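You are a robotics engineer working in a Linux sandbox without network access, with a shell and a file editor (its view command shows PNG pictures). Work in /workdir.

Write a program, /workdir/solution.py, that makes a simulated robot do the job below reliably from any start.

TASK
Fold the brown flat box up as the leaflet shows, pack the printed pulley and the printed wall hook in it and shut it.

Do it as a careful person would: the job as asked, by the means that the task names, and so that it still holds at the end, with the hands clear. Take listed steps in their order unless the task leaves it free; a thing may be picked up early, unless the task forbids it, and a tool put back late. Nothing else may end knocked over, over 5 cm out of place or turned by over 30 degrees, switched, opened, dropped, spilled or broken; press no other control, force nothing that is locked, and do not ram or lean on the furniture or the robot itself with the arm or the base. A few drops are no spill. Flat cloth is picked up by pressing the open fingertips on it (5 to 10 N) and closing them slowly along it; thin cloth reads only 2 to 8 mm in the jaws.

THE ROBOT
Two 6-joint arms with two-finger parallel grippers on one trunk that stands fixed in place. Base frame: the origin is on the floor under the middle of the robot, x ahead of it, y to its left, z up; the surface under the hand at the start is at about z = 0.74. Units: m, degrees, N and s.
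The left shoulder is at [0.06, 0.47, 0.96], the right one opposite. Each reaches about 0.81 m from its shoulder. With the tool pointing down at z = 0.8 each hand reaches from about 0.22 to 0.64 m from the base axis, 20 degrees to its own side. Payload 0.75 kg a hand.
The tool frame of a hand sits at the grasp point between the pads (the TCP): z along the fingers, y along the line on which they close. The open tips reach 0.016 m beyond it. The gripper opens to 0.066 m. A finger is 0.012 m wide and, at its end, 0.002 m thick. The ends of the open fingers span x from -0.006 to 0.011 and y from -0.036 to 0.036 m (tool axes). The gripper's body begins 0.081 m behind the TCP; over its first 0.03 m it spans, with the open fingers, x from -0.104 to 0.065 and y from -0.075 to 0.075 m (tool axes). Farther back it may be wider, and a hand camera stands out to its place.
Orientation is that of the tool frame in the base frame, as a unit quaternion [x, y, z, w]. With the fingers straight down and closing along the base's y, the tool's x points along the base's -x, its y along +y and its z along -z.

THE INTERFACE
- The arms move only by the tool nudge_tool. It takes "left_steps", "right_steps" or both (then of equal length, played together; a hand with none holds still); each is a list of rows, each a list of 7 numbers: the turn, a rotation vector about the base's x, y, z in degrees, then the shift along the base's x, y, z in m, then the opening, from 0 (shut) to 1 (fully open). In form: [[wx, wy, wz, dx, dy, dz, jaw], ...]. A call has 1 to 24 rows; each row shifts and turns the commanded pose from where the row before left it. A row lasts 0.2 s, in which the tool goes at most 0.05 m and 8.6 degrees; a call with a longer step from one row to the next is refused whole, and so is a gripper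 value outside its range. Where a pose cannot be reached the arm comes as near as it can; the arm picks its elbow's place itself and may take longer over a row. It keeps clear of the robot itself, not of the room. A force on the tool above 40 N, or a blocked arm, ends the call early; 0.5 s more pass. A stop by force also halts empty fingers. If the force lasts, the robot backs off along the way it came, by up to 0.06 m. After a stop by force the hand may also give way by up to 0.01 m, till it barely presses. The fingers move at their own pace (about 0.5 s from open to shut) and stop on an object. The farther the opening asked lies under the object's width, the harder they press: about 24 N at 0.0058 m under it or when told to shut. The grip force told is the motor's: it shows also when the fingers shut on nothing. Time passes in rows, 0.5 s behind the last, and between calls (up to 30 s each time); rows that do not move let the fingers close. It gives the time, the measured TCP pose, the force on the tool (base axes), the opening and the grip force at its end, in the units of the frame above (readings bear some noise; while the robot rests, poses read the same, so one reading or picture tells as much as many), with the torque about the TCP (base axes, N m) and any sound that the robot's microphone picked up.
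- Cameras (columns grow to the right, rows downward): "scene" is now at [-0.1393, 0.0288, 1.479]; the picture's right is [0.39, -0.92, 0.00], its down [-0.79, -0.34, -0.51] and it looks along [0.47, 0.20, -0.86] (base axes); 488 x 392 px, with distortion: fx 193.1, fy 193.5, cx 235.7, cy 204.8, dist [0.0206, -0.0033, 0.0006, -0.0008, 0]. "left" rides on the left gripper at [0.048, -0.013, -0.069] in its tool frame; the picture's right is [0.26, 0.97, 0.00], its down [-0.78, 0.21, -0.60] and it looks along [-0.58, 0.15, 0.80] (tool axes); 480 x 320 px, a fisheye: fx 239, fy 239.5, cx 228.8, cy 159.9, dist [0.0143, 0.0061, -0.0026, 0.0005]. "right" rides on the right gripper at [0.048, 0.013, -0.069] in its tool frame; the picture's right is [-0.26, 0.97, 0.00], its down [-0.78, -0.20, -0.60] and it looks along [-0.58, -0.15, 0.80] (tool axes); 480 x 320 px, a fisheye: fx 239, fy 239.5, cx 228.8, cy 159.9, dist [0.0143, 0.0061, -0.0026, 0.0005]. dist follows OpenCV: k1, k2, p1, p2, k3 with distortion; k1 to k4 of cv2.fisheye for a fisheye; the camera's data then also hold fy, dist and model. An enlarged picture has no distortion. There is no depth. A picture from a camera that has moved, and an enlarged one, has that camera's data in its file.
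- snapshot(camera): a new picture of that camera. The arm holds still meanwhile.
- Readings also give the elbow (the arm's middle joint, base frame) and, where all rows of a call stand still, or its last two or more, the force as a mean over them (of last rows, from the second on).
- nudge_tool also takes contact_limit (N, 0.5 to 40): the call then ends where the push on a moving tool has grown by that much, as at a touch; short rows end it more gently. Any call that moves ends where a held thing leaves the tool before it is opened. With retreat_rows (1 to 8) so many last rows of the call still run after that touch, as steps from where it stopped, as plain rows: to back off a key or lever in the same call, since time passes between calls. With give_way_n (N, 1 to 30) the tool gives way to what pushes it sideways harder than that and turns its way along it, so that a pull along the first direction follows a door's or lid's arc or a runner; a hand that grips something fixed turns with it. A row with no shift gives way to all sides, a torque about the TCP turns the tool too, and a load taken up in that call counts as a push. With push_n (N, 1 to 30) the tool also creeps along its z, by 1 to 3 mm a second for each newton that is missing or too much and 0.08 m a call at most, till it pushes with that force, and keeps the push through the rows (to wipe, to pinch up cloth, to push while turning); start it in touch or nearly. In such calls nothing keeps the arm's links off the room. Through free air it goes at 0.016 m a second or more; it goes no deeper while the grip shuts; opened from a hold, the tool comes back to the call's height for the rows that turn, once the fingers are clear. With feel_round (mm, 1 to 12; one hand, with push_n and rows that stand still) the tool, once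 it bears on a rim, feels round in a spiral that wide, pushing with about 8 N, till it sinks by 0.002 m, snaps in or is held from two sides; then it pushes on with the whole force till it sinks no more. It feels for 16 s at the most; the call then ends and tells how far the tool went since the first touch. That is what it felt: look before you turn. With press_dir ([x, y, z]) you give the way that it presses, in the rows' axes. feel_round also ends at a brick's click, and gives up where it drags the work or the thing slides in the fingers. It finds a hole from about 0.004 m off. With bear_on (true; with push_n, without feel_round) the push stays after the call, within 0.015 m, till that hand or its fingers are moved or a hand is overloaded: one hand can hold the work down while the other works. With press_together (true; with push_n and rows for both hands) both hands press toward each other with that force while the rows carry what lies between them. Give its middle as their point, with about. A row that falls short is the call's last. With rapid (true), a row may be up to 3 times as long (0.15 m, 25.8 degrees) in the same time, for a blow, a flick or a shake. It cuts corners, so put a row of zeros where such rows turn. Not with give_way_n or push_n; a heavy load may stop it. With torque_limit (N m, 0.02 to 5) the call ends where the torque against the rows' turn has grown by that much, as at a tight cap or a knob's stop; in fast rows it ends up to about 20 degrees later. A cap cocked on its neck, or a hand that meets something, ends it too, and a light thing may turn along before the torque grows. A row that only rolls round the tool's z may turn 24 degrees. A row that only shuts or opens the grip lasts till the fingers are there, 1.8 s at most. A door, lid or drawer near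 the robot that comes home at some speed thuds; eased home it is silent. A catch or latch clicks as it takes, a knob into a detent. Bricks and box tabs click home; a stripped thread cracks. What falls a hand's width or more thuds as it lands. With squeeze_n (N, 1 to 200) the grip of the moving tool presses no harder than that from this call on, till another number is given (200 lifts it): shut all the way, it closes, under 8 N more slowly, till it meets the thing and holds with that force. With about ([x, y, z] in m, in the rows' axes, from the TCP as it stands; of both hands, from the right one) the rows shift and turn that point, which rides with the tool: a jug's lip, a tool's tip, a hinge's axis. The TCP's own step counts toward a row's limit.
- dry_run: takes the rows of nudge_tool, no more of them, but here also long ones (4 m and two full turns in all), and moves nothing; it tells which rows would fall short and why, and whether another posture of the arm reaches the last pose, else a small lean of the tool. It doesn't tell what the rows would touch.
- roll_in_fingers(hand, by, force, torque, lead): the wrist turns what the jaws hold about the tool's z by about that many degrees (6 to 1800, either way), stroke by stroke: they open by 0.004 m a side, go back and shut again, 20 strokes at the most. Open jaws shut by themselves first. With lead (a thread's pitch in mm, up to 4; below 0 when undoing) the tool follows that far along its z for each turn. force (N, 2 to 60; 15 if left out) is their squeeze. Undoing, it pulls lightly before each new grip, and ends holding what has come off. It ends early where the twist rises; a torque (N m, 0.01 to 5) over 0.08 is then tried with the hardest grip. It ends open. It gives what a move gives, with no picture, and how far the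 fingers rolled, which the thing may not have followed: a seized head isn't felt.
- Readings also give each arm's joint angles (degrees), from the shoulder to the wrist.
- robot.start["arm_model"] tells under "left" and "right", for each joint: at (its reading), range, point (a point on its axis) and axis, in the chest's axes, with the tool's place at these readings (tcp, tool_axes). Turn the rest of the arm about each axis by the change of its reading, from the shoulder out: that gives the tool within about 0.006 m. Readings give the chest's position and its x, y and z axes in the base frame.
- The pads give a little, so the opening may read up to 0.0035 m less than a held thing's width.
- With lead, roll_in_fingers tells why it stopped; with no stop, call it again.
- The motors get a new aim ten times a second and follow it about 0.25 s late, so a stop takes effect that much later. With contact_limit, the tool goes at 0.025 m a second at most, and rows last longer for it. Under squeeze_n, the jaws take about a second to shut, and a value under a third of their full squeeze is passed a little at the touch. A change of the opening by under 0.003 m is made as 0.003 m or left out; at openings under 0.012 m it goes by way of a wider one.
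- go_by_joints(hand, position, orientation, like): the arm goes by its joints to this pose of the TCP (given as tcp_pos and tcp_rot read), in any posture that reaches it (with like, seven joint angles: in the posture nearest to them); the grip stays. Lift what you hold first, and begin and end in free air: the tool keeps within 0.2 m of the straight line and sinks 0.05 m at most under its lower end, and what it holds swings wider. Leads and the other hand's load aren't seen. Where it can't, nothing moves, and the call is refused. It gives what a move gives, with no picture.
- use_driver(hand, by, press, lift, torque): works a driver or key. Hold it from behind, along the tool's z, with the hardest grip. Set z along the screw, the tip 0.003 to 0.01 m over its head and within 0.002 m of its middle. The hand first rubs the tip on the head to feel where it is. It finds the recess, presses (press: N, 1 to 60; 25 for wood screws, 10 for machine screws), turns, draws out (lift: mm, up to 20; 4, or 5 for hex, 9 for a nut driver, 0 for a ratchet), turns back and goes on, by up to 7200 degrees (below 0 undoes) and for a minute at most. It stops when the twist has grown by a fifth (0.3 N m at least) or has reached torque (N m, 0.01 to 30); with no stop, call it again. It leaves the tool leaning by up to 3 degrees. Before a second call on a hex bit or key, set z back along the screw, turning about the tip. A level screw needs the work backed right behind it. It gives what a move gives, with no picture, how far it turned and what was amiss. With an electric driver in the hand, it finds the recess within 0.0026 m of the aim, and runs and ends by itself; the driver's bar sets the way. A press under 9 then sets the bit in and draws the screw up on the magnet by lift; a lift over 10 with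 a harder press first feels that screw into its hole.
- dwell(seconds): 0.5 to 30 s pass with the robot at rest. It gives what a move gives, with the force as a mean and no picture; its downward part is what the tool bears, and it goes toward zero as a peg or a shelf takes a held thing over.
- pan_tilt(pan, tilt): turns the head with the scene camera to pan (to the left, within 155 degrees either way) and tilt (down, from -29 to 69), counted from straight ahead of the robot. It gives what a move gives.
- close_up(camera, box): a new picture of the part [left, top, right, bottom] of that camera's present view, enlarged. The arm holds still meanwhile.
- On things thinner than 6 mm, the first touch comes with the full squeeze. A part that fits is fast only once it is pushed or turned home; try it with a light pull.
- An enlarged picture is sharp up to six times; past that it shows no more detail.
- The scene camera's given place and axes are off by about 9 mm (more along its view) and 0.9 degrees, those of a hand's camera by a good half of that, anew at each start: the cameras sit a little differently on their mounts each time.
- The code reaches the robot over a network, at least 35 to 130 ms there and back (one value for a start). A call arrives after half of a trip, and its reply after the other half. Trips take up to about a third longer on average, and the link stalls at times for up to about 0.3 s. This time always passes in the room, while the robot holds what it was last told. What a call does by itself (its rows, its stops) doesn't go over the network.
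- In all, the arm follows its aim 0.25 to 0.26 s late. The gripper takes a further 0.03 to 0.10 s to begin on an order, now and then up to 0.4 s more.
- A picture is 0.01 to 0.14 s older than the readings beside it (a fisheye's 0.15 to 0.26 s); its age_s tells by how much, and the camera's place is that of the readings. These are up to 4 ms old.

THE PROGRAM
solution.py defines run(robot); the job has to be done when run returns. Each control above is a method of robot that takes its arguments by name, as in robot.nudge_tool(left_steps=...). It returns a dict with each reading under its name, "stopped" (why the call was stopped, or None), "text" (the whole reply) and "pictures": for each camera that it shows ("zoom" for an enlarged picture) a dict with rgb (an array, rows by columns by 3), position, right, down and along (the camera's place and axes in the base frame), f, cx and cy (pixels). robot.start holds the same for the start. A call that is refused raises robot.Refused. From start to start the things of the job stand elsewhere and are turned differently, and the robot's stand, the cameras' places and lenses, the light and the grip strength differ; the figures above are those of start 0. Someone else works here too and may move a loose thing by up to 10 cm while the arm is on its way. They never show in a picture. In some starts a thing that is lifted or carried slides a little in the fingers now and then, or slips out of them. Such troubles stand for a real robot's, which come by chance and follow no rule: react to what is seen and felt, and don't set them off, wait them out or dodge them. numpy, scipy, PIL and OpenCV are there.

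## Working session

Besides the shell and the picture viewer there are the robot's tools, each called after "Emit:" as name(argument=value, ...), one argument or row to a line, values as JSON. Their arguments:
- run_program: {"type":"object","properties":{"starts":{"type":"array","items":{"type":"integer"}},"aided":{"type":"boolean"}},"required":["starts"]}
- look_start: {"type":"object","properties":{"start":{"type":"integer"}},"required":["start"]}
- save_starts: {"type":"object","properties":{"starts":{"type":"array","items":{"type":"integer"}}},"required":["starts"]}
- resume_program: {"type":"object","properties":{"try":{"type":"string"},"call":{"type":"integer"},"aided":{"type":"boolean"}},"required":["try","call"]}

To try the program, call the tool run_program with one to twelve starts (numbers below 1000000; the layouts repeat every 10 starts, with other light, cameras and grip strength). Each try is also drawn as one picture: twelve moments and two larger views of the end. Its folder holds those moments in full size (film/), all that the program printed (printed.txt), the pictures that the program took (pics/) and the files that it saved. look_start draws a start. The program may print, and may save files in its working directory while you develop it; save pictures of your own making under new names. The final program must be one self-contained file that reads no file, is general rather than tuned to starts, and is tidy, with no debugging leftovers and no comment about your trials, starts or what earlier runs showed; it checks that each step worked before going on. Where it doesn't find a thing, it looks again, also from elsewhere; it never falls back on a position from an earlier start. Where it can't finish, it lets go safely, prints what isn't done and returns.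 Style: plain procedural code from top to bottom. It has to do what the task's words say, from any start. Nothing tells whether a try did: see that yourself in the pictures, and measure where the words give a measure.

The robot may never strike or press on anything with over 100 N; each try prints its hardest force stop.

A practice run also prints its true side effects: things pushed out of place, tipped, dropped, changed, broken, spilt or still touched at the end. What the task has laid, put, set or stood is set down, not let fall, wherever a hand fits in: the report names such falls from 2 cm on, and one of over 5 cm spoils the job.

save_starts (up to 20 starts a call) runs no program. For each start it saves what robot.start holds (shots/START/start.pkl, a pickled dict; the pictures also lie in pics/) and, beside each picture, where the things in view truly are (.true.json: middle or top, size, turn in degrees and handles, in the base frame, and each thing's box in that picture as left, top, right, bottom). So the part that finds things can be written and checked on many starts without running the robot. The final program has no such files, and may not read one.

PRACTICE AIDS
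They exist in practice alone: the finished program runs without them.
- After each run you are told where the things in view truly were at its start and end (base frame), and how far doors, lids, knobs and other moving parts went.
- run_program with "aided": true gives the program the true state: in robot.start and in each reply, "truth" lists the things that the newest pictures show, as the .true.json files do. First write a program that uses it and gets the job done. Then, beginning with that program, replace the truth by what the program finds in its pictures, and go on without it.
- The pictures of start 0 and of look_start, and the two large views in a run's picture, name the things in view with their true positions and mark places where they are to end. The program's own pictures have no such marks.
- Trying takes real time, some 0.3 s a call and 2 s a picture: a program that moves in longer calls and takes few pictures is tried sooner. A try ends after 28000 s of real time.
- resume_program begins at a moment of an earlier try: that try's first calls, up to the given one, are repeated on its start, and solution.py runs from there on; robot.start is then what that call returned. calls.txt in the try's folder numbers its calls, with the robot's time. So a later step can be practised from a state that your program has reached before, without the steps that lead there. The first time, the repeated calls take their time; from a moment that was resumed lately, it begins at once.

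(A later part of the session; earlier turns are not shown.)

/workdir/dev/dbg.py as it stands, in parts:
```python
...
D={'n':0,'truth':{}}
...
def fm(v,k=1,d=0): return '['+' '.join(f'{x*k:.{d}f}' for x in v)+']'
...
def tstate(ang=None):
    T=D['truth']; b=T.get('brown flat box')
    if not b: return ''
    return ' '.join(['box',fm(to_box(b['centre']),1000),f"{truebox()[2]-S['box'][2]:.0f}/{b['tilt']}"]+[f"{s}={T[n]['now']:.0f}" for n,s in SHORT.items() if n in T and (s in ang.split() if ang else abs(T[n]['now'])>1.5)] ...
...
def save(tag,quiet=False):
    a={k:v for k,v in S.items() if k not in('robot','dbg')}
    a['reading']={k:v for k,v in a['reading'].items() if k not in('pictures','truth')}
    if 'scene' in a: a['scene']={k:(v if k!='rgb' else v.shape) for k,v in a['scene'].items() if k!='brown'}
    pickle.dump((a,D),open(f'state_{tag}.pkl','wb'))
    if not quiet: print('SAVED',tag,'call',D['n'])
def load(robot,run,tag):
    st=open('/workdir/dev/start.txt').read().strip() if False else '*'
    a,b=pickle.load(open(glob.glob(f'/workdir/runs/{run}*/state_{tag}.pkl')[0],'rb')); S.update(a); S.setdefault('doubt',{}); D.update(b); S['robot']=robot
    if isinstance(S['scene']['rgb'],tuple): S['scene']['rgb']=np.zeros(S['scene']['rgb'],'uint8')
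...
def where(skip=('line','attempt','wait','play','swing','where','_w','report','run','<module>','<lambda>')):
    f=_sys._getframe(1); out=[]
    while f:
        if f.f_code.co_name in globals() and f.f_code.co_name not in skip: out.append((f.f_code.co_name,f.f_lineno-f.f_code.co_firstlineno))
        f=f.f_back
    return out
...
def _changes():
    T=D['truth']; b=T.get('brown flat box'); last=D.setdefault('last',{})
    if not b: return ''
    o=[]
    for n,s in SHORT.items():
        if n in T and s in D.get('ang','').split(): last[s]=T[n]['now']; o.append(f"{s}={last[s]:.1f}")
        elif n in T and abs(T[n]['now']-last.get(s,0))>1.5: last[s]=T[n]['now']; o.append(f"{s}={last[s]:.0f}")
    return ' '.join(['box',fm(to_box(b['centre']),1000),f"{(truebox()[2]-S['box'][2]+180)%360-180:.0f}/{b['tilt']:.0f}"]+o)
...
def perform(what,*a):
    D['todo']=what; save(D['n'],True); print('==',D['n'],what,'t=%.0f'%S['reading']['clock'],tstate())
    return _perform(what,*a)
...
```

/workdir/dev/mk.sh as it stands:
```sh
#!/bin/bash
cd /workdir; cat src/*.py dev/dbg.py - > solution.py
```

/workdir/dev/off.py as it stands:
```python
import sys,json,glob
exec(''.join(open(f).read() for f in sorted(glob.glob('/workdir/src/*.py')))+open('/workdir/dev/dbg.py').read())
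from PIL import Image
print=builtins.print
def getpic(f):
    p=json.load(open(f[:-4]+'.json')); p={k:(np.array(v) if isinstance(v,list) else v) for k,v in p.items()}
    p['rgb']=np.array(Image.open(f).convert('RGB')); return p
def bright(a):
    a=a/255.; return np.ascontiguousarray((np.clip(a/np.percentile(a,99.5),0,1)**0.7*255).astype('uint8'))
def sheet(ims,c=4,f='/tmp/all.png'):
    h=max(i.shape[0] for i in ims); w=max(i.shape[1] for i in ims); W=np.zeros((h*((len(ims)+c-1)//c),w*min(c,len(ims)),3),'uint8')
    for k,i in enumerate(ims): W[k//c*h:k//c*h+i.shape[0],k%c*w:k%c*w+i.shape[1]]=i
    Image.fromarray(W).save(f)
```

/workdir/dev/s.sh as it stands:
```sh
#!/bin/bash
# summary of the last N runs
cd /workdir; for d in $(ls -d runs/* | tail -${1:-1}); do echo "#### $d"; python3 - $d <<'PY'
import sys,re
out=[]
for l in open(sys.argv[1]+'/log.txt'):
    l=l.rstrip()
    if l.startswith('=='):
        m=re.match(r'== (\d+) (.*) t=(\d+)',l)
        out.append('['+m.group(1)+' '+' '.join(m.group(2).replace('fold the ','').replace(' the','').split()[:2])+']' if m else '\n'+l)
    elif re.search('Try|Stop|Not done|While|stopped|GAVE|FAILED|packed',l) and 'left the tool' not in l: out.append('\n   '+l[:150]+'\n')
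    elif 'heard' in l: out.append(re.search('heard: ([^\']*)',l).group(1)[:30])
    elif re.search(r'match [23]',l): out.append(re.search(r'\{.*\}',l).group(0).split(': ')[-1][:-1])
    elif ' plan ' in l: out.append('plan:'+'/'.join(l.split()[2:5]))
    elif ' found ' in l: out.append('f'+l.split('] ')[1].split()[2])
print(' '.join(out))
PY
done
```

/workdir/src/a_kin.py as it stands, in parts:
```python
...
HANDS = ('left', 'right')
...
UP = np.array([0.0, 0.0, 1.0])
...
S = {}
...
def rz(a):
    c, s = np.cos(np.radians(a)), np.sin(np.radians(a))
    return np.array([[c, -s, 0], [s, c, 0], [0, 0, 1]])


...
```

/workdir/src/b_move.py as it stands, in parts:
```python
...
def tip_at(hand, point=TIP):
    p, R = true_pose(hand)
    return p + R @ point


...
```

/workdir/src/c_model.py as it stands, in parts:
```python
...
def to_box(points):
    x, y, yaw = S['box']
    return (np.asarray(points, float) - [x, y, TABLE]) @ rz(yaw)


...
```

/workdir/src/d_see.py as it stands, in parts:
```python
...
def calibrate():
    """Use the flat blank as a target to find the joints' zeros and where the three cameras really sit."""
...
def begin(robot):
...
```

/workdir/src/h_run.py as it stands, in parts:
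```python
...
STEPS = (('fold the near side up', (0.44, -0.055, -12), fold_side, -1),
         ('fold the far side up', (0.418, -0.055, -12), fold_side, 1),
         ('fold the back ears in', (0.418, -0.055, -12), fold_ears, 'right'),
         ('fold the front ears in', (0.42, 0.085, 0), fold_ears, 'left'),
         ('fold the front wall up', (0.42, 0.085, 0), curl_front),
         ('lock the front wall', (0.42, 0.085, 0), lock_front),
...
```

```bash
cd /workdir; dev/s.sh 8 | cut -c1-330
```

```text
#### runs/074_start0
[40 near side] 177 [102 far side] 81 [175 back ears] [198 front ears] [253 front wall] 54 [284 lock front] click, click 90 [335 back wall] 0 [364 far wing] 90 [387 near wing] 
   Trying to fold the near wing in: a place is out of the right arm's reach.
 
   Trying to fold the near wing in: a move ended early: right hand out of reach, approached as far as the arm can: row 8 (row 8: joint 6 at its end (1 is
 
   While backing off, a place is out of the right arm's reach.
 
   Trying to fold the near wing in: a place is out of the right arm's reach.
 
   While backing off, a place is out of the right arm's reach.
 
   Trying to fold the near wing in: a place is out of the right arm's reach.
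 
   While backing off, a place is out of the right arm's reach.
 
   Not done: fold the near wing in, fold the flap in, pack the pulley, pack the wall hook, shut the lid.
 
== end 445 t=836 box [8 5 6] -3/3 sN=90 sF=89 fN=90 fF=90 bN=87 bF=88 F=89 T=88 I=91 B=41 wN=30 wF=92
#### runs/074_start1
[40 near side] 83 [119 far side] 83 [203 back ears] [226 front ears] [281 front wall] 
      ! 288 ['stopped in row 8 (left hand): the force on the tool passed its limit at 40 N (the readings are from after the stop); the commanded pose is 
 
   Trying to fold the front wall up: a move ended early: stopped in row 8 (left hand): the force on the tool passed its limit at 40 N (the readings are f
 54 [339 lock front] click, click 92 [374 back wall] 0 [403 far wing] 94 [429 near wing] 
   Trying to fold the near wing in: a place is out of the right arm's reach.
 
   Trying to fold the near wing in: a place is out of the right arm's reach.
 
   Trying to fold the near wing in: a place is out of the right arm's reach.
 
   Trying to fold the near wing in: a place is out of the right arm's reach.
 
   Not done: fold the near wing in, fold the flap in, pack the pulley, pack the wall hook, shut the lid.
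 
== end 504 t=967 box [-6 9 1] 1/0 sN=89 sF=89 fN=90 fF=90 bN=87 bF=88 F=89 T=88 I=92 B=36 wF=94
#### runs/074_start3
[40 near side] 83 [97 far side] 80 [154 back ears] [177 front ears] [232 front wall] 54 [263 lock front] 
      ! 297 ['stopped in row 14 (left hand): the force on the tool passed its limit at 40 N (the readings are from after the stop); the commanded pose is
 
   Trying to lock the front wall: a move ended early: stopped in row 14 (left hand): the force on the tool passed its limit at 40 N (the readings are fro
 
   Trying to lock the front wall: the inner wall jammed.
 click, click 92 [394 back wall] 0 [423 far wing] 96 [446 near wing] 
   Trying to fold the near wing in: a place is out of the right arm's reach.
 
   Trying to fold the near wing in: a place is out of the right arm's reach.
 
   Trying to fold the near wing in: a move ended early: right hand out of reach, approached as far as the arm can: row 8 (row 8: joint 6 at its end (1 is
 
   While backing off, a place is out of the right arm's reach.
 
   Trying to fold the near wing in: a place is out of the right arm's reach.
 
   While backing off, a place is out of the right arm's reach.
 
   Not done: fold the near wing in, fold the flap in, pack the pulley, pack the wall hook, shut the lid.
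 
== end 513 t=955 box [-1 -3 7] -6/4 sN=89 sF=89 fN=90 fF=90 bN=85 bF=87 F=89 T=87 I=92 B=39 L=4 wN=27 wF=94
#### runs/074_start4
[40 near side] 83 [102 far side] 81 [170 back ears] [209 front ears] [264 front wall] 
      ! 293 ['stopped in row 2 (left hand): the force on the tool passed its limit at 40 N (the readings are from after the stop); the commanded pose is 
 
   Trying to fold the front wall up: a move ended early: stopped in row 2 (left hand): the force on the tool passed its limit at 40 N (the readings are f
 54 [355 lock front] click, click 92 [405 back wall] 8 [434 far wing] 
   Trying to fold the far wing in: a place is out of the right arm's reach.
 
   While backing off, a place is out of the right arm's reach.
 
   Trying to fold the far wing in: a place is out of the right arm's reach.
 
   While backing off, a place is out of the right arm's reach.
 
   Trying to fold the far wing in: a place is out of the right arm's reach.
 
   While backing off, a place is out of the right arm's reach.
 
   Trying to fold the far wing in: a place is out of the right arm's reach.
 
   While backing off, a place is out of the right arm's reach.
 
   Not done: fold the far wing in, fold the near wing in, fold the flap in, pack the pulley, pack the wall hook, shut the lid.
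 
== end 482 t=834 box [2 -0 1] 1/0 sN=89 sF=90 fN=90 fF=90 bN=84 bF=87 F=89 T=88 I=91 B=30 L=19 wF=79
#### runs/074_start5
[40 near side] 
   Trying to fold the near side up: the box could not be moved into reach.
 
   Trying to fold the near side up: a place is out of the left arm's reach.
 85 [215 far side] 81 [283 back ears] [306 front ears] 
   Trying to fold the front ears in: the box could not be moved into reach.
 [395 front wall] 54 [442 lock front] click, click 90 [495 back wall] 0 [524 far wing] 94 [550 near wing] 
   Trying to fold the near wing in: a place is out of the right arm's reach.
 
   Trying to fold the near wing in: a place is out of the right arm's reach.
 
   Trying to fold the near wing in: a place is out of the right arm's reach.
 
   Trying to fold the near wing in: a place is out of the right arm's reach.
 
   Not done: fold the near wing in, fold the flap in, pack the pulley, pack the wall hook, shut the lid.
 
== end 625 t=1085 box [-1 -1 1] 0/0 sN=90 sF=90 fN=90 fF=90 bN=87 bF=87 F=89 T=90 I=89 B=38 wF=91
#### runs/074_start6
[40 near side] 87 [86 far side] 81 [154 back ears] [177 front ears] [232 front wall] 54 [285 lock front] click, click 94 [339 back wall] 0 [368 far wing] 96 [391 near wing] 
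   Trying to fold the near wing in: a place is out of the right arm's reach.
 
   Trying to fold the near wing in: a place is out of the right arm's reach.
 
   Trying to fold the near wing in: a place is out of the right arm's reach.
 
   Trying to fold the near wing in: a place is out of the right arm's reach.
 
   Not done: fold the near wing in, fold the flap in, pack the pulley, pack the wall hook, shut the lid.
 
== end 466 t=902 box [2 2 1] 1/0 sN=90 sF=90 fN=90 fF=90 bN=87 bF=88 F=89 T=89 I=90 B=42 wF=94
#### runs/074_start7
[40 near side] 81 [102 far side] 81 [170 back ears] [193 front ears] [248 front wall] 
      ! 255 ['stopped in row 6 (left hand): the force on the tool passed its limit at 40 N (the readings are from after the stop); the commanded pose is 
 
   Trying to fold the front wall up: a move ended early: stopped in row 6 (left hand): the force on the tool passed its limit at 40 N (the readings are f
 54 [290 lock front] 
   Trying to lock the front wall: the tabs did not click.
 
      ! 356 ['stopped in row 9 (left hand): the arm was blocked; the commanded pose is now the measured one']
 
   Trying to lock the front wall: a move ended early: stopped in row 9 (left hand): the arm was blocked; the commanded pose is now the measured one.
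 
   Trying to lock the front wall: the inner wall jammed.
 
   Trying to lock the front wall: the inner wall jammed.
 
   Not done: lock the front wall, fold the back wall up, fold the far wing in, fold the near wing in, fold the flap in, pack the pulley, pack the wall ho
 
== end 473 t=802 box [-2 -6 1] 1/0 sN=80 sF=76 fN=80 fF=78 bN=84 bF=64 F=54 T=28 I=74
#### runs/074_start9
[40 near side] 
   Trying to fold the near side up: the box could not be moved into reach.
 81 [154 far side] 83 [222 back ears] [245 front ears] [300 front wall] 54 [342 lock front] 
   Trying to lock the front wall: the tabs did not click.
 click, click 92 [451 back wall] 4 [480 far wing] 92 [506 near wing] 
   Trying to fold the near wing in: a move ended early: right hand out of reach, approached as far as the arm can: row 7 (row 7: joint 6 at its end (1 is
 
   While backing off, a place is out of the right arm's reach.
 
   Trying to fold the near wing in: a move ended early: right hand out of reach, approached as far as the arm can: row 1 (row 1: joint 6 at its end (1 is
 
   While backing off, a place is out of the right arm's reach.
 
   Trying to fold the near wing in: a move ended early: right hand out of reach, approached as far as the arm can: row 1 (row 1: joint 6 at its end (1 is
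 
   While backing off, a place is out of the right arm's reach.
 
   Trying to fold the near wing in: a move ended early: right hand out of reach, approached as far as the arm can: row 1 (row 1: joint 6 at its end (1 is
 
   While backing off, a place is out of the right arm's reach.
 
   Not done: fold the near wing in, fold the flap in, pack the pulley, pack the wall hook, shut the lid.
 
== end 556 t=997 box [-6 3 2] -1/0 sN=89 sF=90 fN=90 fF=90 bN=86 bF=88 F=89 T=87 I=92 B=48 L=3 wN=11 wF=92
```

```bash
cd /workdir; cat /tmp/t4.py | head -70; sed -n '/== 391/,$p' runs/074_start6/log.txt | cut -c1-200 | head -20
```

```text
exec(open('/workdir/dev/off.py').read())
S.update(zero={h:np.zeros(6) for h in HANDS},folds={'back':42})
def poses(s,end=140):
    name=('far' if s>0 else 'near')+' wing'
    def grip(angle, slant=60, out=0.0):
        R = rz(s * slant) @ ALONG_LID @ rz(90 - 90 * s)
        return at_panel(name, {**S['folds'], name: angle}, [s * 0.097, -0.222, THICK / 2] - out * R[:, 2], R)
    return [grip(0,25,0.05),grip(0,25),grip(70,25),grip(70),grip(100),grip(end),grip(-45,25,0.04),grip(-45,25),grip(-10,25)]
for s in (-1,1):
    res=[]
    for x in np.arange(0.37,0.46,0.02):
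        for y in np.arange(-0.06,0.11,0.02):
            for yaw in range(-30,26,5):
                S['box']=np.array([x,y,yaw])
                P=poses(s); c=[comfort('right',w['p'],w['R']) for w in P]
                H=np.vstack([w['p']+HULL@w['R'].T for w in P])
                room=np.maximum(H[:,0]-0.21,H[:,2]-0.81).min()
                w=on_front_wall(); cl=comfort('left',w['p'],w['R'])
                res.append((min(min(c),cl,room*400),x,y,yaw,np.round(c),cl,room,H[:,2].min()))
    res.sort(key=lambda r:-r[0])
    for r in res[:8]: print(s,'%.0f %.2f %.2f %d'%r[:4],r[4],'%.0f %.3f %.3f'%r[5:])
== 391 fold the near wing in t=730 box [-2 3 1] -1/0 sN=90 sF=90 fN=90 fF=90 bN=87 bF=88 F=90 T=94 I=87 B=43 wF=94
392   match 1 [-1.5 -2.5 -0.4] {'back': 43, 'lid': 0} 0.92
392 located [0.391 0.040 -21.400] None box [0 3 1] 0/0 sN=90 sF=90 fN=90 fF=90 bN=87 bF=88 F=90 T=94 I=87 B=43 wF=94 t=730
393 carry_box:7 l [1 77 17] e [1 3 -3] F [6 -10 13] g8/22 box [6 3 1] 0/0
394   match 1 [-2.0 -2.0 -1.2] {'back': 43, 'lid': 0} 0.88
394 located [0.398 -0.023 11.800] None box [2 2 1] 1/0 sN=90 sF=90 fN=90 fF=90 bN=87 bF=88 F=90 T=94 I=87 B=42 wF=94 t=734
398 fold_wing:18 r [-97 -185 99] e [-0 -2 -1] F [-10 -4 6] g36/0 box [2 2 1] 1/0
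399 pinch:2 r [-95 -184 99] e [2 -1 -1] F [-8 -3 9] g2/22 box [2 2 1] 1/0
Trying to fold the near wing in: a place is out of the right arm's reach.
400 back_off:6 r [-120 -221 134] e [1 -1 1] F [11 3 -8] g22/0 box [2 2 1] 1/0
401 rise:2 r [-121 -223 211] e [1 -3 1] F [1 -0 -10] g22/0 box [2 2 1] 1/0
404 back_off:6 l [-1 77 70] e [1 1 -4] F [-0 -1 -9] g28/0 box [3 3 1] 1/0
405 rise:2 l [-0 77 207] e [2 1 -3] F [-0 -1 -6] g28/0 box [3 3 1] 1/0
407   match 1 [-2.0 -1.5 -1.0] {'back': 43, 'lid': 0} 0.90
407 located [0.398 -0.022 12.000] None box [2 1 1] 1/0 sN=90 sF=90 fN=90 fF=90 bN=87 bF=88 F=89 T=92 I=87 B=42 wF=94 t=770
409   match 1 [-2.0 -1.5 -1.0] {} 0.90
411   match 1 [-2.0 -1.5 -1.0] {} 0.91
412 take_front_wall:4 l [-2 74 21] e [-2 0 1] F [1 -3 5] g40/0 box [2 1 1] 1/0
413 pinch:2 l [-1 75 18] e [-1 2 -2] F [-1 2 5] g8/22 box [1 2 1] 1/0 I=88
414 take_front_wall:6 l [-1 75 18] e [-1 2 -2] F [-2 3 13] g8/22 box [1 2 1] 1/0
```

```bash
cd /workdir; sed -n '/== 40 /,/== 215/p' runs/074_start5/log.txt | grep -E "located|Try|==|pry|match" | cut -c1-150 | head -70
```

```text
== 40 fold the near side up t=63 box [2 -2 1] -0/0
41   match 1 [-1.2 1.9 0.3] {} 0.81
41 located [0.453 -0.067 -18.888] None box [2 -2 1] -0/0 t=63
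43   match 1 [-0.3 1.9 0.1] {} 0.81
45   match 1 [-0.3 1.9 -0.3] {} 0.80
47   match 1 [-0.3 1.9 0.1] {} 0.81
49   match 1 [-0.3 1.9 0.1] {} 0.79
57   match 1 [-1.0 2.0 0.0] {} 0.83
57 located [0.453 -0.058 -16.029] None box [2 -3 2] 0/0 t=86
59   match 1 [-1.0 1.9 -0.0] {} 0.82
61   match 1 [-1.0 1.9 -0.0] {} 0.80
63   match 1 [-0.0 1.9 -0.0] {} 0.81
65   match 1 [-0.0 1.9 -0.0] {} 0.79
73   match 1 [-0.5 1.0 0.0] {} 0.83
73 located [0.452 -0.058 -15.833] None box [1 -2 2] -0/0 t=103
75   match 1 [0.2 1.3 0.2] {} 0.83
77   match 1 [0.2 1.3 0.2] {} 0.82
79   match 1 [0.2 1.3 0.2] {} 0.82
81   match 1 [0.2 1.3 0.2] {} 0.80
89   match 1 [-1.0 1.0 -0.6] {} 0.82
89 located [0.452 -0.057 -15.585] None box [2 -2 2] 1/0 t=121
91   match 1 [-1.3 0.9 -0.6] {} 0.80
93   match 1 [-1.3 0.9 -0.6] {} 0.79
95   match 1 [-0.3 1.9 -1.0] {} 0.81
97   match 1 [-0.3 1.9 -0.6] {} 0.79
Trying to fold the near side up: the box could not be moved into reach.
107   match 1 [-1.0 2.0 -0.4] {} 0.83
107 located [0.452 -0.056 -15.340] None box [2 -2 2] 0/0 t=141
109   match 1 [-0.4 1.6 -0.7] {} 0.82
111   match 1 [-0.4 1.6 -0.7] {} 0.82
113   match 1 [-0.4 1.6 -0.7] {} 0.81
115   match 1 [-0.4 1.6 -0.7] {} 0.79
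123   match 1 [-1.0 2.5 -0.2] {} 0.83
123 located [0.451 -0.056 -15.091] None box [2 -3 1] 0/0 t=159
125   match 1 [-0.2 1.9 -0.5] {} 0.82
127   match 1 [-0.2 1.9 -0.5] {} 0.81
129   match 1 [-0.2 1.9 -0.1] {} 0.82
131   match 1 [-0.2 1.9 -0.1] {} 0.80
139   match 1 [-1.5 1.0 -0.8] {} 0.82
139 located [0.449 -0.056 -14.738] None box [2 -2 1] 1/0 t=176
141   match 1 [-0.5 1.3 -0.7] {} 0.83
143   match 1 [-0.5 1.3 -0.7] {} 0.83
144 pry:12 r [-102 -55 2] e [0 -0 -0] F [1 2 30] g66/0 box [2 -2 1] 1/0
145 pry:13 r [-93 -55 16] e [-0 0 0] F [-10 -14 19] g47/0 box [2 -2 1] 1/0 sN=5
147 pry:16 r [-97 -56 49] e [-0 -1 -5] F [-1 -2 -8] g56/0 box [5 -1 1] 1/0
150   match 1 [-0.5 1.8 -0.5] {} 0.80
150 located [0.454 -0.055 -14.589] None box [1 -3 1] 1/0 sN=5 t=196
152   match 1 [0.7 1.7 -0.6] {} 0.80
154   match 1 [0.7 1.7 -0.6] {} 0.79
155 pry:12 r [-102 -55 3] e [0 0 -1] F [0 2 27] g66/0 box [1 -3 1] 1/0
156 pry:13 r [-97 -54 16] e [-4 1 1] F [-13 -16 20] g48/7 box [5 -2 1] 1/0 sN=36
158 pry:16 r [-98 -57 48] e [-1 -2 -5] F [-3 -4 -8] g56/0 box [11 -1 2] 1/0 sN=16
161   match 1 [-0.8 2.7 -0.6] {} 0.72
161 located [0.463 -0.056 -14.647] None box [2 -2 2] 1/0 sN=16 t=215
163   match 1 [-0.1 1.8 -0.6] {} 0.69
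165   match 1 [0.9 1.8 -1.0] {} 0.71
Trying to fold the near side up: a place is out of the left arm's reach.
170   match 1 [-0.6 1.8 -0.6] {} 0.71
170 located [0.463 -0.056 -14.675] None box [2 -2 2] 1/0 sN=16 t=225
172   match 1 [-0.2 1.8 -0.7] {} 0.69
174   match 1 [0.8 1.8 -1.1] {} 0.69
176   match 1 [0.8 1.8 -0.7] {} 0.65
178   match 1 [0.8 1.8 -0.7] {} 0.63
186   match 1 [0.0 2.0 -0.2] {} 0.70
186 located [0.449 -0.056 -14.044] None box [1 -3 2] 0/0 sN=16 t=243
188   match 1 [3.4 1.1 -0.8] {} 0.68
190   match 1 [0.4 1.1 -0.0] {} 0.68
191 pry:12 r [-102 -55 2] e [-0 0 -1] F [0 4 30] g66/0 box [1 -3 1] 0/0
192 pry:13 r [-93 -54 16] e [-1 1 1] F [-10 -15 20] g51/3 box [0 -2 1] 0/0 sN=54
194 pry:16 r [-98 -56 49] e [-1 -1 -4] F [-2 -4 -7] g56/0 box [3 -1 2] 0/0 sN=28
```

```bash
cd /workdir; cat dev/off.py; python3 - <<'E'
import pickle,glob,numpy as np
np.set_printoptions(precision=1,suppress=True,linewidth=200)
for d in sorted(glob.glob('runs/074*')):
    f=sorted(glob.glob(d+'/state_*.pkl'))[0]
    a,b=pickle.load(open(f,'rb')); print(d[-6:],a['zero']['left'],a['zero']['right'])
E
sed -n '/== 281 /,/Trying/p' runs/074_start1/log.txt | grep -v match| cut -c1-250;  sed -n '/== 264 /,/Trying/p' runs/074_start4/log.txt | grep -v match| cut -c1-150; sed -n '/== 248 /,/Trying/p' runs/074_start7/log.txt | grep -v match| cut -c1-150
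```

```text
import sys,json,glob
exec(''.join(open(f).read() for f in sorted(glob.glob('/workdir/src/*.py')))+open('/workdir/dev/dbg.py').read())
from PIL import Image
print=builtins.print
def getpic(f):
    p=json.load(open(f[:-4]+'.json')); p={k:(np.array(v) if isinstance(v,list) else v) for k,v in p.items()}
    p['rgb']=np.array(Image.open(f).convert('RGB')); return p
def bright(a):
    a=a/255.; return np.ascontiguousarray((np.clip(a/np.percentile(a,99.5),0,1)**0.7*255).astype('uint8'))
def sheet(ims,c=4,f='/tmp/all.png'):
    h=max(i.shape[0] for i in ims); w=max(i.shape[1] for i in ims); W=np.zeros((h*((len(ims)+c-1)//c),w*min(c,len(ims)),3),'uint8')
    for k,i in enumerate(ims): W[k//c*h:k//c*h+i.shape[0],k%c*w:k%c*w+i.shape[1]]=i
    Image.fromarray(W).save(f)
start0 [ 0.1 -0.  -0.2 -2.8 -1.3 -0.3] [-0.2 -0.   0.4 -2.5  2.2  1.8]
start1 [-0.7 -0.2  0.  -0.9 -4.   2.2] [-0.9 -0.5  0.9 -0.2 -0.7 -2.8]
start3 [ 0.6  0.   0.1 -0.  -0.2  1. ] [ 1.5  0.1 -0.1 -2.5 -2.6  5.4]
start4 [-1.   0.1  0.2  3.2  0.4 -2.2] [-0.8 -0.2  0.1  2.9  0.7  4.6]
start5 [-1.2  0.6 -0.4  3.9  0.5 -2.5] [-0.7 -0.4  0.2  2.9  0.1 -1.8]
start6 [-0.6  0.1  0.2  1.4 -0.   0.6] [ 0.3 -0.3  0.6 -1.3  0.4 -0.9]
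start7 [ 0.8 -0.1 -0.2 -3.2 -0.2  0.1] [-0.8 -0.3  0.1  1.9  0.4 -0.7]
start9 [ 0.8 -0.2  0.3 -1.7 -1.1  0.3] [ 0.2  0.3 -0.2 -0.6 -1.4  2. ]
== 281 fold the front wall up t=480 box [-7 6 1] 1/0 sN=81 sF=78 fN=75 fF=75 bN=88 bF=88
282 located [0.426 0.082 -1.291] None box [-8 6 1] 1/0 sN=81 sF=78 fN=75 fF=75 bN=88 bF=88 t=480
287 pry:12 l [-1 152 2] e [-1 1 -1] F [-1 3 29] g65/0 box [-8 6 1] 1/0
   ! 288 ['stopped in row 8 (left hand): the force on the tool passed its limit at 40 N (the readings are from after the stop); the commanded pose is now the measured one']
Trying to fold the front wall up: a move ended early: stopped in row 8 (left hand): the force on the tool passed its limit at 40 N (the readings are from after the stop); the commanded pose is now the measured one.
== 264 fold the front wall up t=454 box [4 -2 1] 0/0 sN=80 sF=76 fN=72 fF=76 bN=82 bF=87
265 located [0.429 0.082 -1.421] None box [4 -2 1] 0/0 sN=80 sF=76 fN=72 fF=76 bN=82 bF=87 t=454
270 pry:12 l [-1 152 -0] e [-1 1 -3] F [6 -1 29] g65/0 box [4 -2 1] 0/0
271 pry:13 l [-0 146 13] e [-0 4 -2] F [-13 13 17] g47/0 box [4 -5 1] 0/0
273 pry:16 l [0 146 47] e [0 1 -6] F [-2 1 -8] g56/0 box [6 -9 2] 0/0
274 rise:2 l [1 146 106] e [1 -0 -4] F [-1 1 -8] g56/0 box [6 -9 2] 0/0
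276 located [0.431 0.075 -1.344] None box [3 -2 2] 0/0 sN=80 sF=76 fN=72 fF=75 bN=82 bF=86 t=473
281 pry:12 l [0 153 1] e [0 2 -3] F [2 1 27] g66/0 box [3 -2 2] 0/0
282 pry:13 l [1 146 13] e [1 4 -2] F [-13 13 18] g47/0 box [3 -5 2] 0/0
284 pry:16 l [-0 146 49] e [-0 1 -4] F [1 -1 -8] g56/0 box [5 -8 2] 0/0
285 rise:2 l [0 146 105] e [0 0 -5] F [-1 1 -8] g56/0 box [5 -8 2] 0/0
287 located [0.431 0.069 -1.322] None box [4 -2 2] 0/0 sN=80 sF=76 fN=71 fF=75 bN=82 bF=86 t=493
292 pry:12 l [1 152 0] e [1 1 -2] F [12 -7 30] g66/0 box [4 -2 2] 0/0
   ! 293 ['stopped in row 2 (left hand): the force on the tool passed its limit at 40 N (the readings are from after the stop); the commanded pose is 
Trying to fold the front wall up: a move ended early: stopped in row 2 (left hand): the force on the tool passed its limit at 40 N (the readings are f
== 248 fold the front wall up t=430 box [0 2 2] -1/0 sN=80 sF=76 fN=73 fF=76 bN=86 bF=89
249 located [0.426 0.086 -2.523] None box [-2 1 2] 1/0 sN=80 sF=76 fN=73 fF=76 bN=86 bF=89 t=430
254 pry:12 l [-1 151 2] e [-1 -0 -1] F [-1 2 30] g66/0 box [-2 1 1] 1/0
   ! 255 ['stopped in row 6 (left hand): the force on the tool passed its limit at 40 N (the readings are from after the stop); the commanded pose is 
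Trying to fold the front wall up: a move ended early: stopped in row 6 (left hand): the force on the tool passed its limit at 40 N (the readings are f
```

```bash
cd /workdir; python3 - <<'E'
import glob,re
for d in sorted(glob.glob('runs/074*')):
    L=open(d+'/log.txt').read().split('\n'); out=[]
    for i,l in enumerate(L):
        if l.startswith('=='): step=' '.join(l.split()[4:6]); out.append('\n  '+step[:10]) if step in('near side','far side','front wall') else None
        if ' pry:12 ' in l:
            e=re.search(r' e (\[.*?\]) F (\[.*?\])',l); n=L[i+1]
            if 'pry:13' in n:
                g=re.search(r'g(\d+/\d+) box (\[.*?\]) \S+ ?(.*)',n); b0=re.search(r'box (\[.*?\])',l).group(1)
                db=[int(a)-int(b) for a,b in zip(g.group(2)[1:-1].split(),b0[1:-1].split())]
                out.append(f"| z{e.group(1)[1:-1].split()[2]} F{e.group(2)[1:-1].split()[2]} g{g.group(1)} d{db[0]},{db[1]} {g.group(3)}")
            else: out.append('| STOP')
    print(d[-6:],' '.join(out))
E
```

```text
start0 
  near side | z-1 F25 g53/7 d-1,0 sN=36 
  far side | z-2 F29 g48/0 d-1,0 sF=6 | z-2 F28 g51/3 d-1,0 sF=40 
  front wall | z-1 F30 g52/7 d1,0 T=16 I=20 
  front wall
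start1 
  near side | z-1 F26 g51/4 d1,0 sN=33 
  far side | z-1 F26 g49/0 d-3,-1  | z-2 F27 g50/0 d-2,-1  | z-1 F26 g49/0 d-1,-1 sF=6 
  front wall | STOP | z-1 F31 g51/6 d1,0 T=18 I=15 
  front wall
start3 
  near side | z-2 F27 g47/0 d1,0 sN=6 | z-2 F30 g52/8 d2,0 sN=41 
  far side | z-2 F26 g49/0 d-3,0 sF=2 | z-2 F27 g52/4 d-1,0 sF=37 
  front wall | z-2 F26 g54/8 d0,1 T=16 I=22 
  front wall
start4 
  near side | z-2 F31 g52/8 d0,0 sN=36 
  far side | z-1 F29 g50/0 d-2,1  | z-1 F26 g49/0 d-5,-1  | z0 F27 g48/0 d-2,1 sF=2 
  front wall | z-3 F29 g47/0 d0,-3  | z-3 F27 g47/0 d0,-3  | STOP | z-3 F25 g47/0 d0,-2  | z-3 F27 g51/6 d0,0 T=16 I=18 
  front wall
start5 
  near side | z-0 F30 g47/0 d0,0 sN=5 | z-1 F27 g48/7 d4,1 sN=36 | z-1 F30 g51/3 d-1,1 sN=54 
  far side | z0 F30 g47/0 d-1,1  | z0 F26 g48/0 d-4,0 sF=2 | z1 F28 g51/4 d1,0 sF=36 
  front wall | z-3 F27 g50/2 d1,-1 T=15 I=18 
  front wall
start6 
  near side | z-1 F28 g53/9 d-1,0 sN=37 
  far side | z-1 F27 g48/0 d-2,0  | z-1 F28 g48/0 d-3,-1  | z-1 F30 g51/6 d-1,0 sF=35 
  front wall | z-3 F26 g46/0 d0,-4  | z-3 F26 g47/0 d0,0  | z-2 F27 g54/8 d2,1 T=15 I=22 
  front wall
start7 
  near side | z-1 F28 g52/9 d0,1 sN=36 
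  far side | z-0 F28 g49/0 d-3,1  | z-1 F29 g49/0 d-1,1  | z1 F32 g49/0 d1,-1  
  front wall | STOP | z-1 F27 g53/9 d0,3 T=15 I=23 
  front wall
start9 
  near side | z-2 F29 g53/8 d1,1 sN=36 
  far side | z-2 F26 g49/0 d-3,1 sF=2 | z-2 F26 g49/0 d-3,1  | z-2 F30 g51/5 d-1,-1 sF=36 
  front wall | z-1 F31 g46/0 d1,-5  | z-2 F27 g52/8 d0,0 T=15 I=21 
  front wall
```

```bash
cd /workdir; for s in 1 4 7 0; do echo start $s; sed -n '/== .* fold the far side/,/== .* back ears/p' runs/074_start$s/log.txt | grep -E "sweep|hold|located" | tail -6 | cut -c1-150; done
```

```text
start 1
174 located [0.415 -0.053 -13.766] None box [-8 4 1] 1/0 sN=80 t=257
185 located [0.412 -0.052 -14.531] None box [-8 4 1] 1/0 sN=80 sF=6 t=276
190 hold:4 l [-15 49 2] e [-0 -1 -1] F [5 -1 16] g65/0 box [-7 3 1] 1/0
193 sweep:12 r [128 -46 4] e [8 -1 1] F [19 15 -8] g66/0 box [-7 3 1] 1/0 sF=9
194 sweep:13 r [56 -44 30] e [1 1 -0] F [13 10 -2] g66/0 box [-8 2 1] -0/0 sF=132
196 sweep:15 r [101 -45 33] e [-0 0 -1] F [-13 -12 3] g66/0 box [-8 2 1] -0/0 sF=78
start 4
141 located [0.416 -0.048 -13.537] None box [4 -2 1] 1/0 sN=79 t=216
152 located [0.412 -0.046 -14.343] None box [3 -1 1] 0/0 sN=79 sF=2 t=235
157 hold:4 l [-15 51 2] e [-0 1 -1] F [-6 4 16] g66/0 box [4 -2 1] 0/0
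160 sweep:12 r [128 -46 3] e [8 -1 -0] F [19 14 -7] g66/1 box [3 -2 1] -1/0
161 sweep:13 r [57 -45 30] e [1 0 0] F [13 11 -1] g66/1 box [1 -4 1] -2/0 sF=129
163 sweep:15 r [101 -45 34] e [-1 0 -1] F [-13 -13 4] g66/0 box [1 -4 1] -2/0 sF=76
start 7
141 located [0.422 -0.048 -13.518] None box [-2 1 1] 1/0 sN=79 t=212
152 located [0.421 -0.047 -13.698] None box [-2 1 1] 1/0 sN=79 t=230
157 hold:4 l [-15 46 2] e [0 -4 -1] F [13 -7 16] g66/0 box [-1 0 1] -0/0
160 sweep:12 r [128 -49 3] e [8 -4 0] F [20 14 -9] g66/0 box [-2 0 1] -0/0
161 sweep:13 r [55 -45 32] e [-1 -0 2] F [12 10 -2] g66/0 box [-6 -1 1] -2/0 sF=128
163 sweep:15 r [102 -45 34] e [0 -0 -1] F [-13 -12 2] g66/0 box [-6 -1 1] -2/0 sF=75
start 0
146 located [0.421 -0.053 -13.576] None box [1 7 1] 1/0 sN=80 sF=6 t=220
157 located [0.415 -0.051 -13.922] None box [1 7 1] 1/0 sN=80 sF=19 t=240
162 hold:4 l [-16 49 3] e [-1 -1 -0] F [8 -4 17] g66/0 box [1 7 1] 1/0
165 sweep:12 r [124 -46 1] e [4 -1 -1] F [17 13 -7] g66/0 box [1 7 1] 1/0
166 sweep:13 r [60 -47 28] e [5 -2 -2] F [14 8 -2] g66/0 box [0 6 1] 1/0 sF=131
168 sweep:15 r [102 -44 33] e [0 1 -2] F [-14 -12 4] g66/0 box [0 6 1] 1/0 sF=78
```

```bash
cd /workdir; cat >> dev/dbg.py <<'E'
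_together=together
def together(ways,point):
    _together(ways,point)
    if not S.get('offline'):
        w=where(skip=('together','where'))[0]; r=S['reading']
        print(D['n'],'%s:%d'%w,*[f"{h[0]} {fm(to_box(tip_at(h,point)),1000)} e {fm(to_box(tip_at(h,point))-to_box(S['goal'][h][0]+S['goal'][h][1]@point),1000)} F {fm(np.array(r[h+'_force'])@rz(S['box'][2]))}" for h in HANDS],_changes())
def upto(robot,last):
    begin(robot); calibrate()
    for st in STEPS[:last]:
        if not perform(*st): print('GAVE UP'); break
    print('== end',D['n'],'t=%.0f'%S['reading']['clock'],tstate()); save(D['n'],True)
E
dev/mk.sh <<'E'
def pry(*a): pass
def run(robot):
    upto(robot,5); robot.pan_tilt(pan=150,tilt=-29)
E
```

```text
(no output)
```

Emit:
run_program(
  starts=[5,9,3],
  aided=true,
)

```text
start 5: the program ran to its end; ended at 338 s after 250 calls; force stops 0; side effects: none; picture: runs/075_start5/film.png
truly, at the start (base frame, m): brown flat box middle [0.454, -0.07, 0.741], turned 161.0 degrees; printed pulley middle [0.663, 0.123, 0.749], turned 110.0 degrees; brown flat box inside top [0.453, -0.071, 0.743], turned 161.0 degrees; printed wall hook middle [0.657, -0.12, 0.749], turned -115.0 degrees; planet gear middle [0.41, 0.772, 0.752], turned 112.0 degrees; planet gear middle [0.385, 0.695, 0.752], turned 101.0 degrees; ring gear middle [0.56, 0.715, 0.748], turned -90.0 degrees; sun gear middle [0.385, 0.535, 0.769], turned -83.0 degrees; gear set base middle [0.535, 0.54, 0.763], turned -90.0 degrees; pin cap middle [0.375, 0.455, 0.746], turned 90.0 degrees; folded teal t-shirt middle [0.392, -0.515, 0.771], turned -89.0 degrees; folded teal t-shirt middle [0.395, -0.511, 0.75], turned -91.0 degrees; pin cap middle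 [0.375, 0.4, 0.746], turned 90.0 degrees; gear crank middle [0.445, 0.372, 0.754], turned -90.0 degrees
truly, at the end (base frame, m): brown flat box middle [0.448, -0.057, 0.742], turned 169.0 degrees; printed pulley middle [0.663, 0.123, 0.749], turned 110.0 degrees; brown flat box inside top [0.448, -0.059, 0.743], turned 169.0 degrees; printed wall hook middle [0.657, -0.12, 0.749], turned -115.0 degrees; brown flat box lid flap middle [0.391, -0.339, 0.742], turned to 0.2 degrees (shut 90.0, open 0.0); brown flat box lid middle [0.409, -0.249, 0.741], turned to -0.0 degrees (shut 90.0, open 0.0); brown flat box right lid wing middle [0.315, -0.234, 0.742], turned to 0.2 degrees (shut 90.0, open 0.0); pin cap middle [0.375, 0.345, 0.746], turned 90.0 degrees; brown flat box right front ear middle [0.365, 0.064, 0.742], turned to 0.0 degrees (shut 90.0, open 0.0); folded teal t-shirt middle [0.392, -0.515, 0.771], turned -89.0 degrees; brown flat box inner wall middle [0.479, 0.095, 0.742], turned to -0.0 degrees (shut 90.0, open 0.0); brown flat box left lid wing middle [0.502, -0.271, 0.742], turned to 0.2 degrees (shut 90.0, open 0.0); brown flat box wall top middle [0.473, 0.069, 0.742], turned to -0.0 degrees (shut 90.0, open 0.0); folded teal t-shirt middle [0.395, -0.511, 0.75], turned -91.0 degrees; gear crank middle [0.445, 0.372, 0.754], turned -90.0 degrees; brown flat box front wall middle [0.468, 0.042, 0.742], turned to 0.1 degrees (shut 90.0, open 0.0)
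truly, parts that move: brown flat box lid flap turns from 90 (shut) to 0 (open) degrees: 0 at the start, 0 to 0.2 on the way, 0.2 at the end; brown flat box left lid wing turns from 90 (shut) to 0 (open) degrees: 0 at the start, 0 to 0.2 on the way, 0.2 at the end; brown flat box lid turns from 90 (shut) to 0 (open) degrees: 0 at the start, 0 to 0 on the way, -0 at the end; brown flat box right lid wing turns from 90 (shut) to 0 (open) degrees: 0 at the start, 0 to 0.2 on the way, 0.2 at the end; brown flat box right front ear turns from 90 (shut) to 0 (open) degrees: -0 at the start, -0 to -0 on the way, 0 at the end; brown flat box right side turns from 90 (shut) to 0 (open) degrees: 0 at the start, 0 to 0 on the way, 0 at the end; brown flat box wall top turns from 90 (shut) to 0 (open) degrees: -0 at the start, -0 to -0 on the way, -0 at the end; brown flat box inner wall turns from 90 (shut) to 0 (open) degrees: 0 at the start, 0 to 0 on the way, -0 at the end

start 9: the program ran to its end; ended at 304 s after 215 calls; force stops 1, the hardest at 40 N; side effects: none; picture: runs/075_start9/film.png
truly, at the start (base frame, m): brown flat box middle [0.421, -0.054, 0.741], turned -165.0 degrees; printed pulley middle [0.597, 0.15, 0.749], turned 81.0 degrees; brown flat box inside top [0.422, -0.055, 0.743], turned -165.0 degrees; printed wall hook middle [0.649, -0.184, 0.749], turned -116.0 degrees; brown flat box inner wall middle [0.382, 0.096, 0.741], turned to 0.0 degrees (shut 90.0, open 0.0); brown flat box wall top middle [0.389, 0.07, 0.741], turned to -0.0 degrees (shut 90.0, open 0.0); brown flat box front wall middle [0.396, 0.044, 0.741], turned to -0.0 degrees (shut 90.0, open 0.0); brown flat box right front ear middle [0.293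, 0.019, 0.741], turned to -0.0 degrees (shut 90.0, open 0.0); brown flat box left front ear middle [0.498, 0.072, 0.741], turned to -0.0 degrees (shut 90.0, open 0.0); brown flat box right side middle [0.319, -0.08, 0.741], turned to -0.0 degrees (shut 90.0, open 0.0); folded teal t-shirt middle [0.392, -0.515, 0.771], turned -89.0 degrees; brown flat box left side middle [0.524, -0.027, 0.741], turned to -0.0 degrees (shut 90.0, open 0.0); pin cap middle [0.375, 0.345, 0.746], turned 90.0 degrees; folded teal t-shirt middle [0.395, -0.511, 0.75], turned -91.0 degrees; gear crank middle [0.445, 0.372, 0.754], turned -90.0 degrees; brown flat box back wall middle [0.447, -0.151, 0.741], turned to -0.0 degrees (shut 90.0, open 0.0)
truly, at the end (base frame, m): brown flat box middle [0.439, -0.057, 0.741], turned 171.0 degrees; printed pulley middle [0.597, 0.15, 0.749], turned 81.0 degrees; brown flat box inside top [0.439, -0.059, 0.743], turned 171.0 degrees; printed wall hook middle [0.649, -0.184, 0.749], turned -116.0 degrees; brown flat box lid flap middle [0.395, -0.341, 0.742], turned to 0.6 degrees (shut 90.0, open 0.0); brown flat box lid middle [0.409, -0.251, 0.741], turned to 0.0 degrees (shut 90.0, open 0.0); brown flat box right lid wing middle [0.315, -0.24, 0.742], turned to 0.3 degrees (shut 90.0, open 0.0); folded teal t-shirt middle [0.392, -0.515, 0.771], turned -89.0 degrees; pin cap middle [0.375, 0.345, 0.746], turned 90.0 degrees; brown flat box inner wall middle [0.463, 0.096, 0.742], turned to 0.0 degrees (shut 90.0, open 0.0); brown flat box left lid wing middle [0.503, -0.269, 0.742], turned to 0.3 degrees (shut 90.0, open 0.0); brown flat box right front ear middle [0.351, 0.06, 0.742], turned to 0.0 degrees (shut 90.0, open 0.0); brown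 flat box wall top middle [0.459, 0.069, 0.742], turned to 0.0 degrees (shut 90.0, open 0.0); folded teal t-shirt middle [0.395, -0.511, 0.75], turned -91.0 degrees; gear crank middle [0.445, 0.372, 0.754], turned -90.0 degrees; brown flat box front wall middle [0.455, 0.042, 0.742], turned to 0.1 degrees (shut 90.0, open 0.0)
truly, parts that move: brown flat box inner wall turns from 90 (shut) to 0 (open) degrees: 0 at the start, 0 to 0 on the way, 0 at the end; brown flat box wall top turns from 90 (shut) to 0 (open) degrees: -0 at the start, -0 to -0 on the way, 0 at the end; brown flat box front wall turns from 90 (shut) to 0 (open) degrees: -0 at the start, -0 to 0.1 on the way, 0.1 at the end; brown flat box right front ear turns from 90 (shut) to 0 (open) degrees: -0 at the start, -0 to -0 on the way, 0 at the end; brown flat box left front ear turns from 90 (shut) to 0 (open) degrees: -0 at the start, -0 to -0 on the way, 0 at the end; brown flat box right side turns from 90 (shut) to 0 (open) degrees: -0 at the start, -0 to 0.2 on the way, 0 at the end; brown flat box left side turns from 90 (shut) to 0 (open) degrees: -0 at the start, -0 to 0.2 on the way, 0.2 at the end; brown flat box back wall turns from 90 (shut) to 0 (open) degrees: -0 at the start, -0 to -0 on the way, -0 at the end

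start 3: the program ran to its end; ended at 266 s after 173 calls; force stops 0; side effects: none; picture: runs/075_start3/film.png
truly, at the start (base frame, m): brown flat box middle [0.462, -0.088, 0.741], turned 173.0 degrees; printed pulley middle [0.556, 0.155, 0.749], turned 78.0 degrees; brown flat box inside top [0.462, -0.089, 0.743], turned 173.0 degrees; printed wall hook middle [0.621, -0.204, 0.749], turned -94.0 degrees; brown flat box lid middle [0.437, -0.282, 0.741], turned to 0.0 degrees (shut 90.0, open 0.0); brown flat box right lid wing middle [0.342, -0.273, 0.741], turned to 0.0 degrees (shut 90.0, open 0.0); brown flat box right front ear middle [0.37, 0.027, 0.741], turned to -0.0 degrees (shut 90.0, open 0.0); brown flat box back wall middle [0.449, -0.188, 0.741], turned to -0.0 degrees (shut 90.0, open 0.0); brown flat box lid flap middle [0.426, -0.373, 0.741], turned to 0.0 degrees (shut 90.0, open 0.0); brown flat box right back ear middle [0.345, -0.174, 0.741], turned to 0.0 degrees (shut 90.0, open 0.0); brown flat box left lid wing middle [0.532, -0.297, 0.741], turned to 0.0 degrees (shut 90.0, open 0.0); brown flat box inner wall middle [0.482, 0.066, 0.741], turned to 0.0 degrees (shut 90.0, open 0.0); brown flat box wall top middle [0.478, 0.039, 0.741], turned to 0.0 degrees (shut 90.0, open 0.0); brown flat box left back ear middle [0.554, -0.2, 0.741], turned to 0.0 degrees (shut 90.0, open 0.0); brown flat box front wall middle [0.475, 0.012, 0.741], turned to -0.0 degrees (shut 90.0, open 0.0); brown flat box right side middle [0.357, -0.074, 0.741], turned to -0.0 degrees (shut 90.0, open 0.0)
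truly, at the end (base frame, m): brown flat box middle [0.446, -0.06, 0.741], turned 172.0 degrees; printed pulley middle [0.556, 0.155, 0.749], turned 78.0 degrees; brown flat box inside top [0.446, -0.062, 0.743], turned 172.0 degrees; printed wall hook middle [0.621, -0.204, 0.749], turned -94.0 degrees; brown flat box lid flap middle [0.406, -0.345, 0.742], turned to 0.3 degrees (shut 90.0, open 0.0); brown flat box lid middle [0.419, -0.255, 0.741], turned to 0.0 degrees (shut 90.0, open 0.0); brown flat box right lid wing middle [0.324, -0.245, 0.742], turned to 0.2 degrees (shut 90.0, open 0.0); pin cap middle [0.375, 0.345, 0.746], turned 90.0 degrees; folded teal t-shirt middle [0.392, -0.515, 0.771], turned -89.0 degrees; brown flat box inner wall middle [0.467, 0.093, 0.742], turned to -0.0 degrees (shut 90.0, open 0.0); brown flat box right front ear middle [0.355, 0.056, 0.742], turned to 0.0 degrees (shut 90.0, open 0.0); brown flat box left lid wing middle [0.512, -0.271, 0.742], turned to 0.2 degrees (shut 90.0, open 0.0); brown flat box wall top middle [0.464, 0.067, 0.742], turned to -0.0 degrees (shut 90.0, open 0.0); folded teal t-shirt middle [0.395, -0.511, 0.75], turned -91.0 degrees; gear crank middle [0.445, 0.372, 0.754], turned -90.0 degrees; brown flat box front wall middle [0.46, 0.039, 0.742], turned to 0.1 degrees (shut 90.0, open 0.0)
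truly, parts that move: brown flat box lid turns from 90 (shut) to 0 (open) degrees: 0 at the start, 0 to 0 on the way, 0 at the end; brown flat box right lid wing turns from 90 (shut) to 0 (open) degrees: 0 at the start, 0 to 0.2 on the way, 0.2 at the end; brown flat box right front ear turns from 90 (shut) to 0 (open) degrees: -0 at the start, -0 to -0 on the way, 0 at the end; brown flat box back wall turns from 90 (shut) to 0 (open) degrees: -0 at the start, -0 to -0 on the way, -0 at the end; brown flat box lid flap turns from 90 (shut) to 0 (open) degrees: 0 at the start, 0 to 0.4 on the way, 0.3 at the end; brown flat box right back ear turns from 90 (shut) to 0 (open) degrees: 0 at the start, 0 to 0.2 on the way, 0.2 at the end; brown flat box left lid wing turns from 90 (shut) to 0 (open) degrees: 0 at the start, 0 to 0.2 on the way, 0.2 at the end; brown flat box inner wall turns from 90 (shut) to 0 (open) degrees: 0 at the start, 0 to 0 on the way, -0 at the end
```

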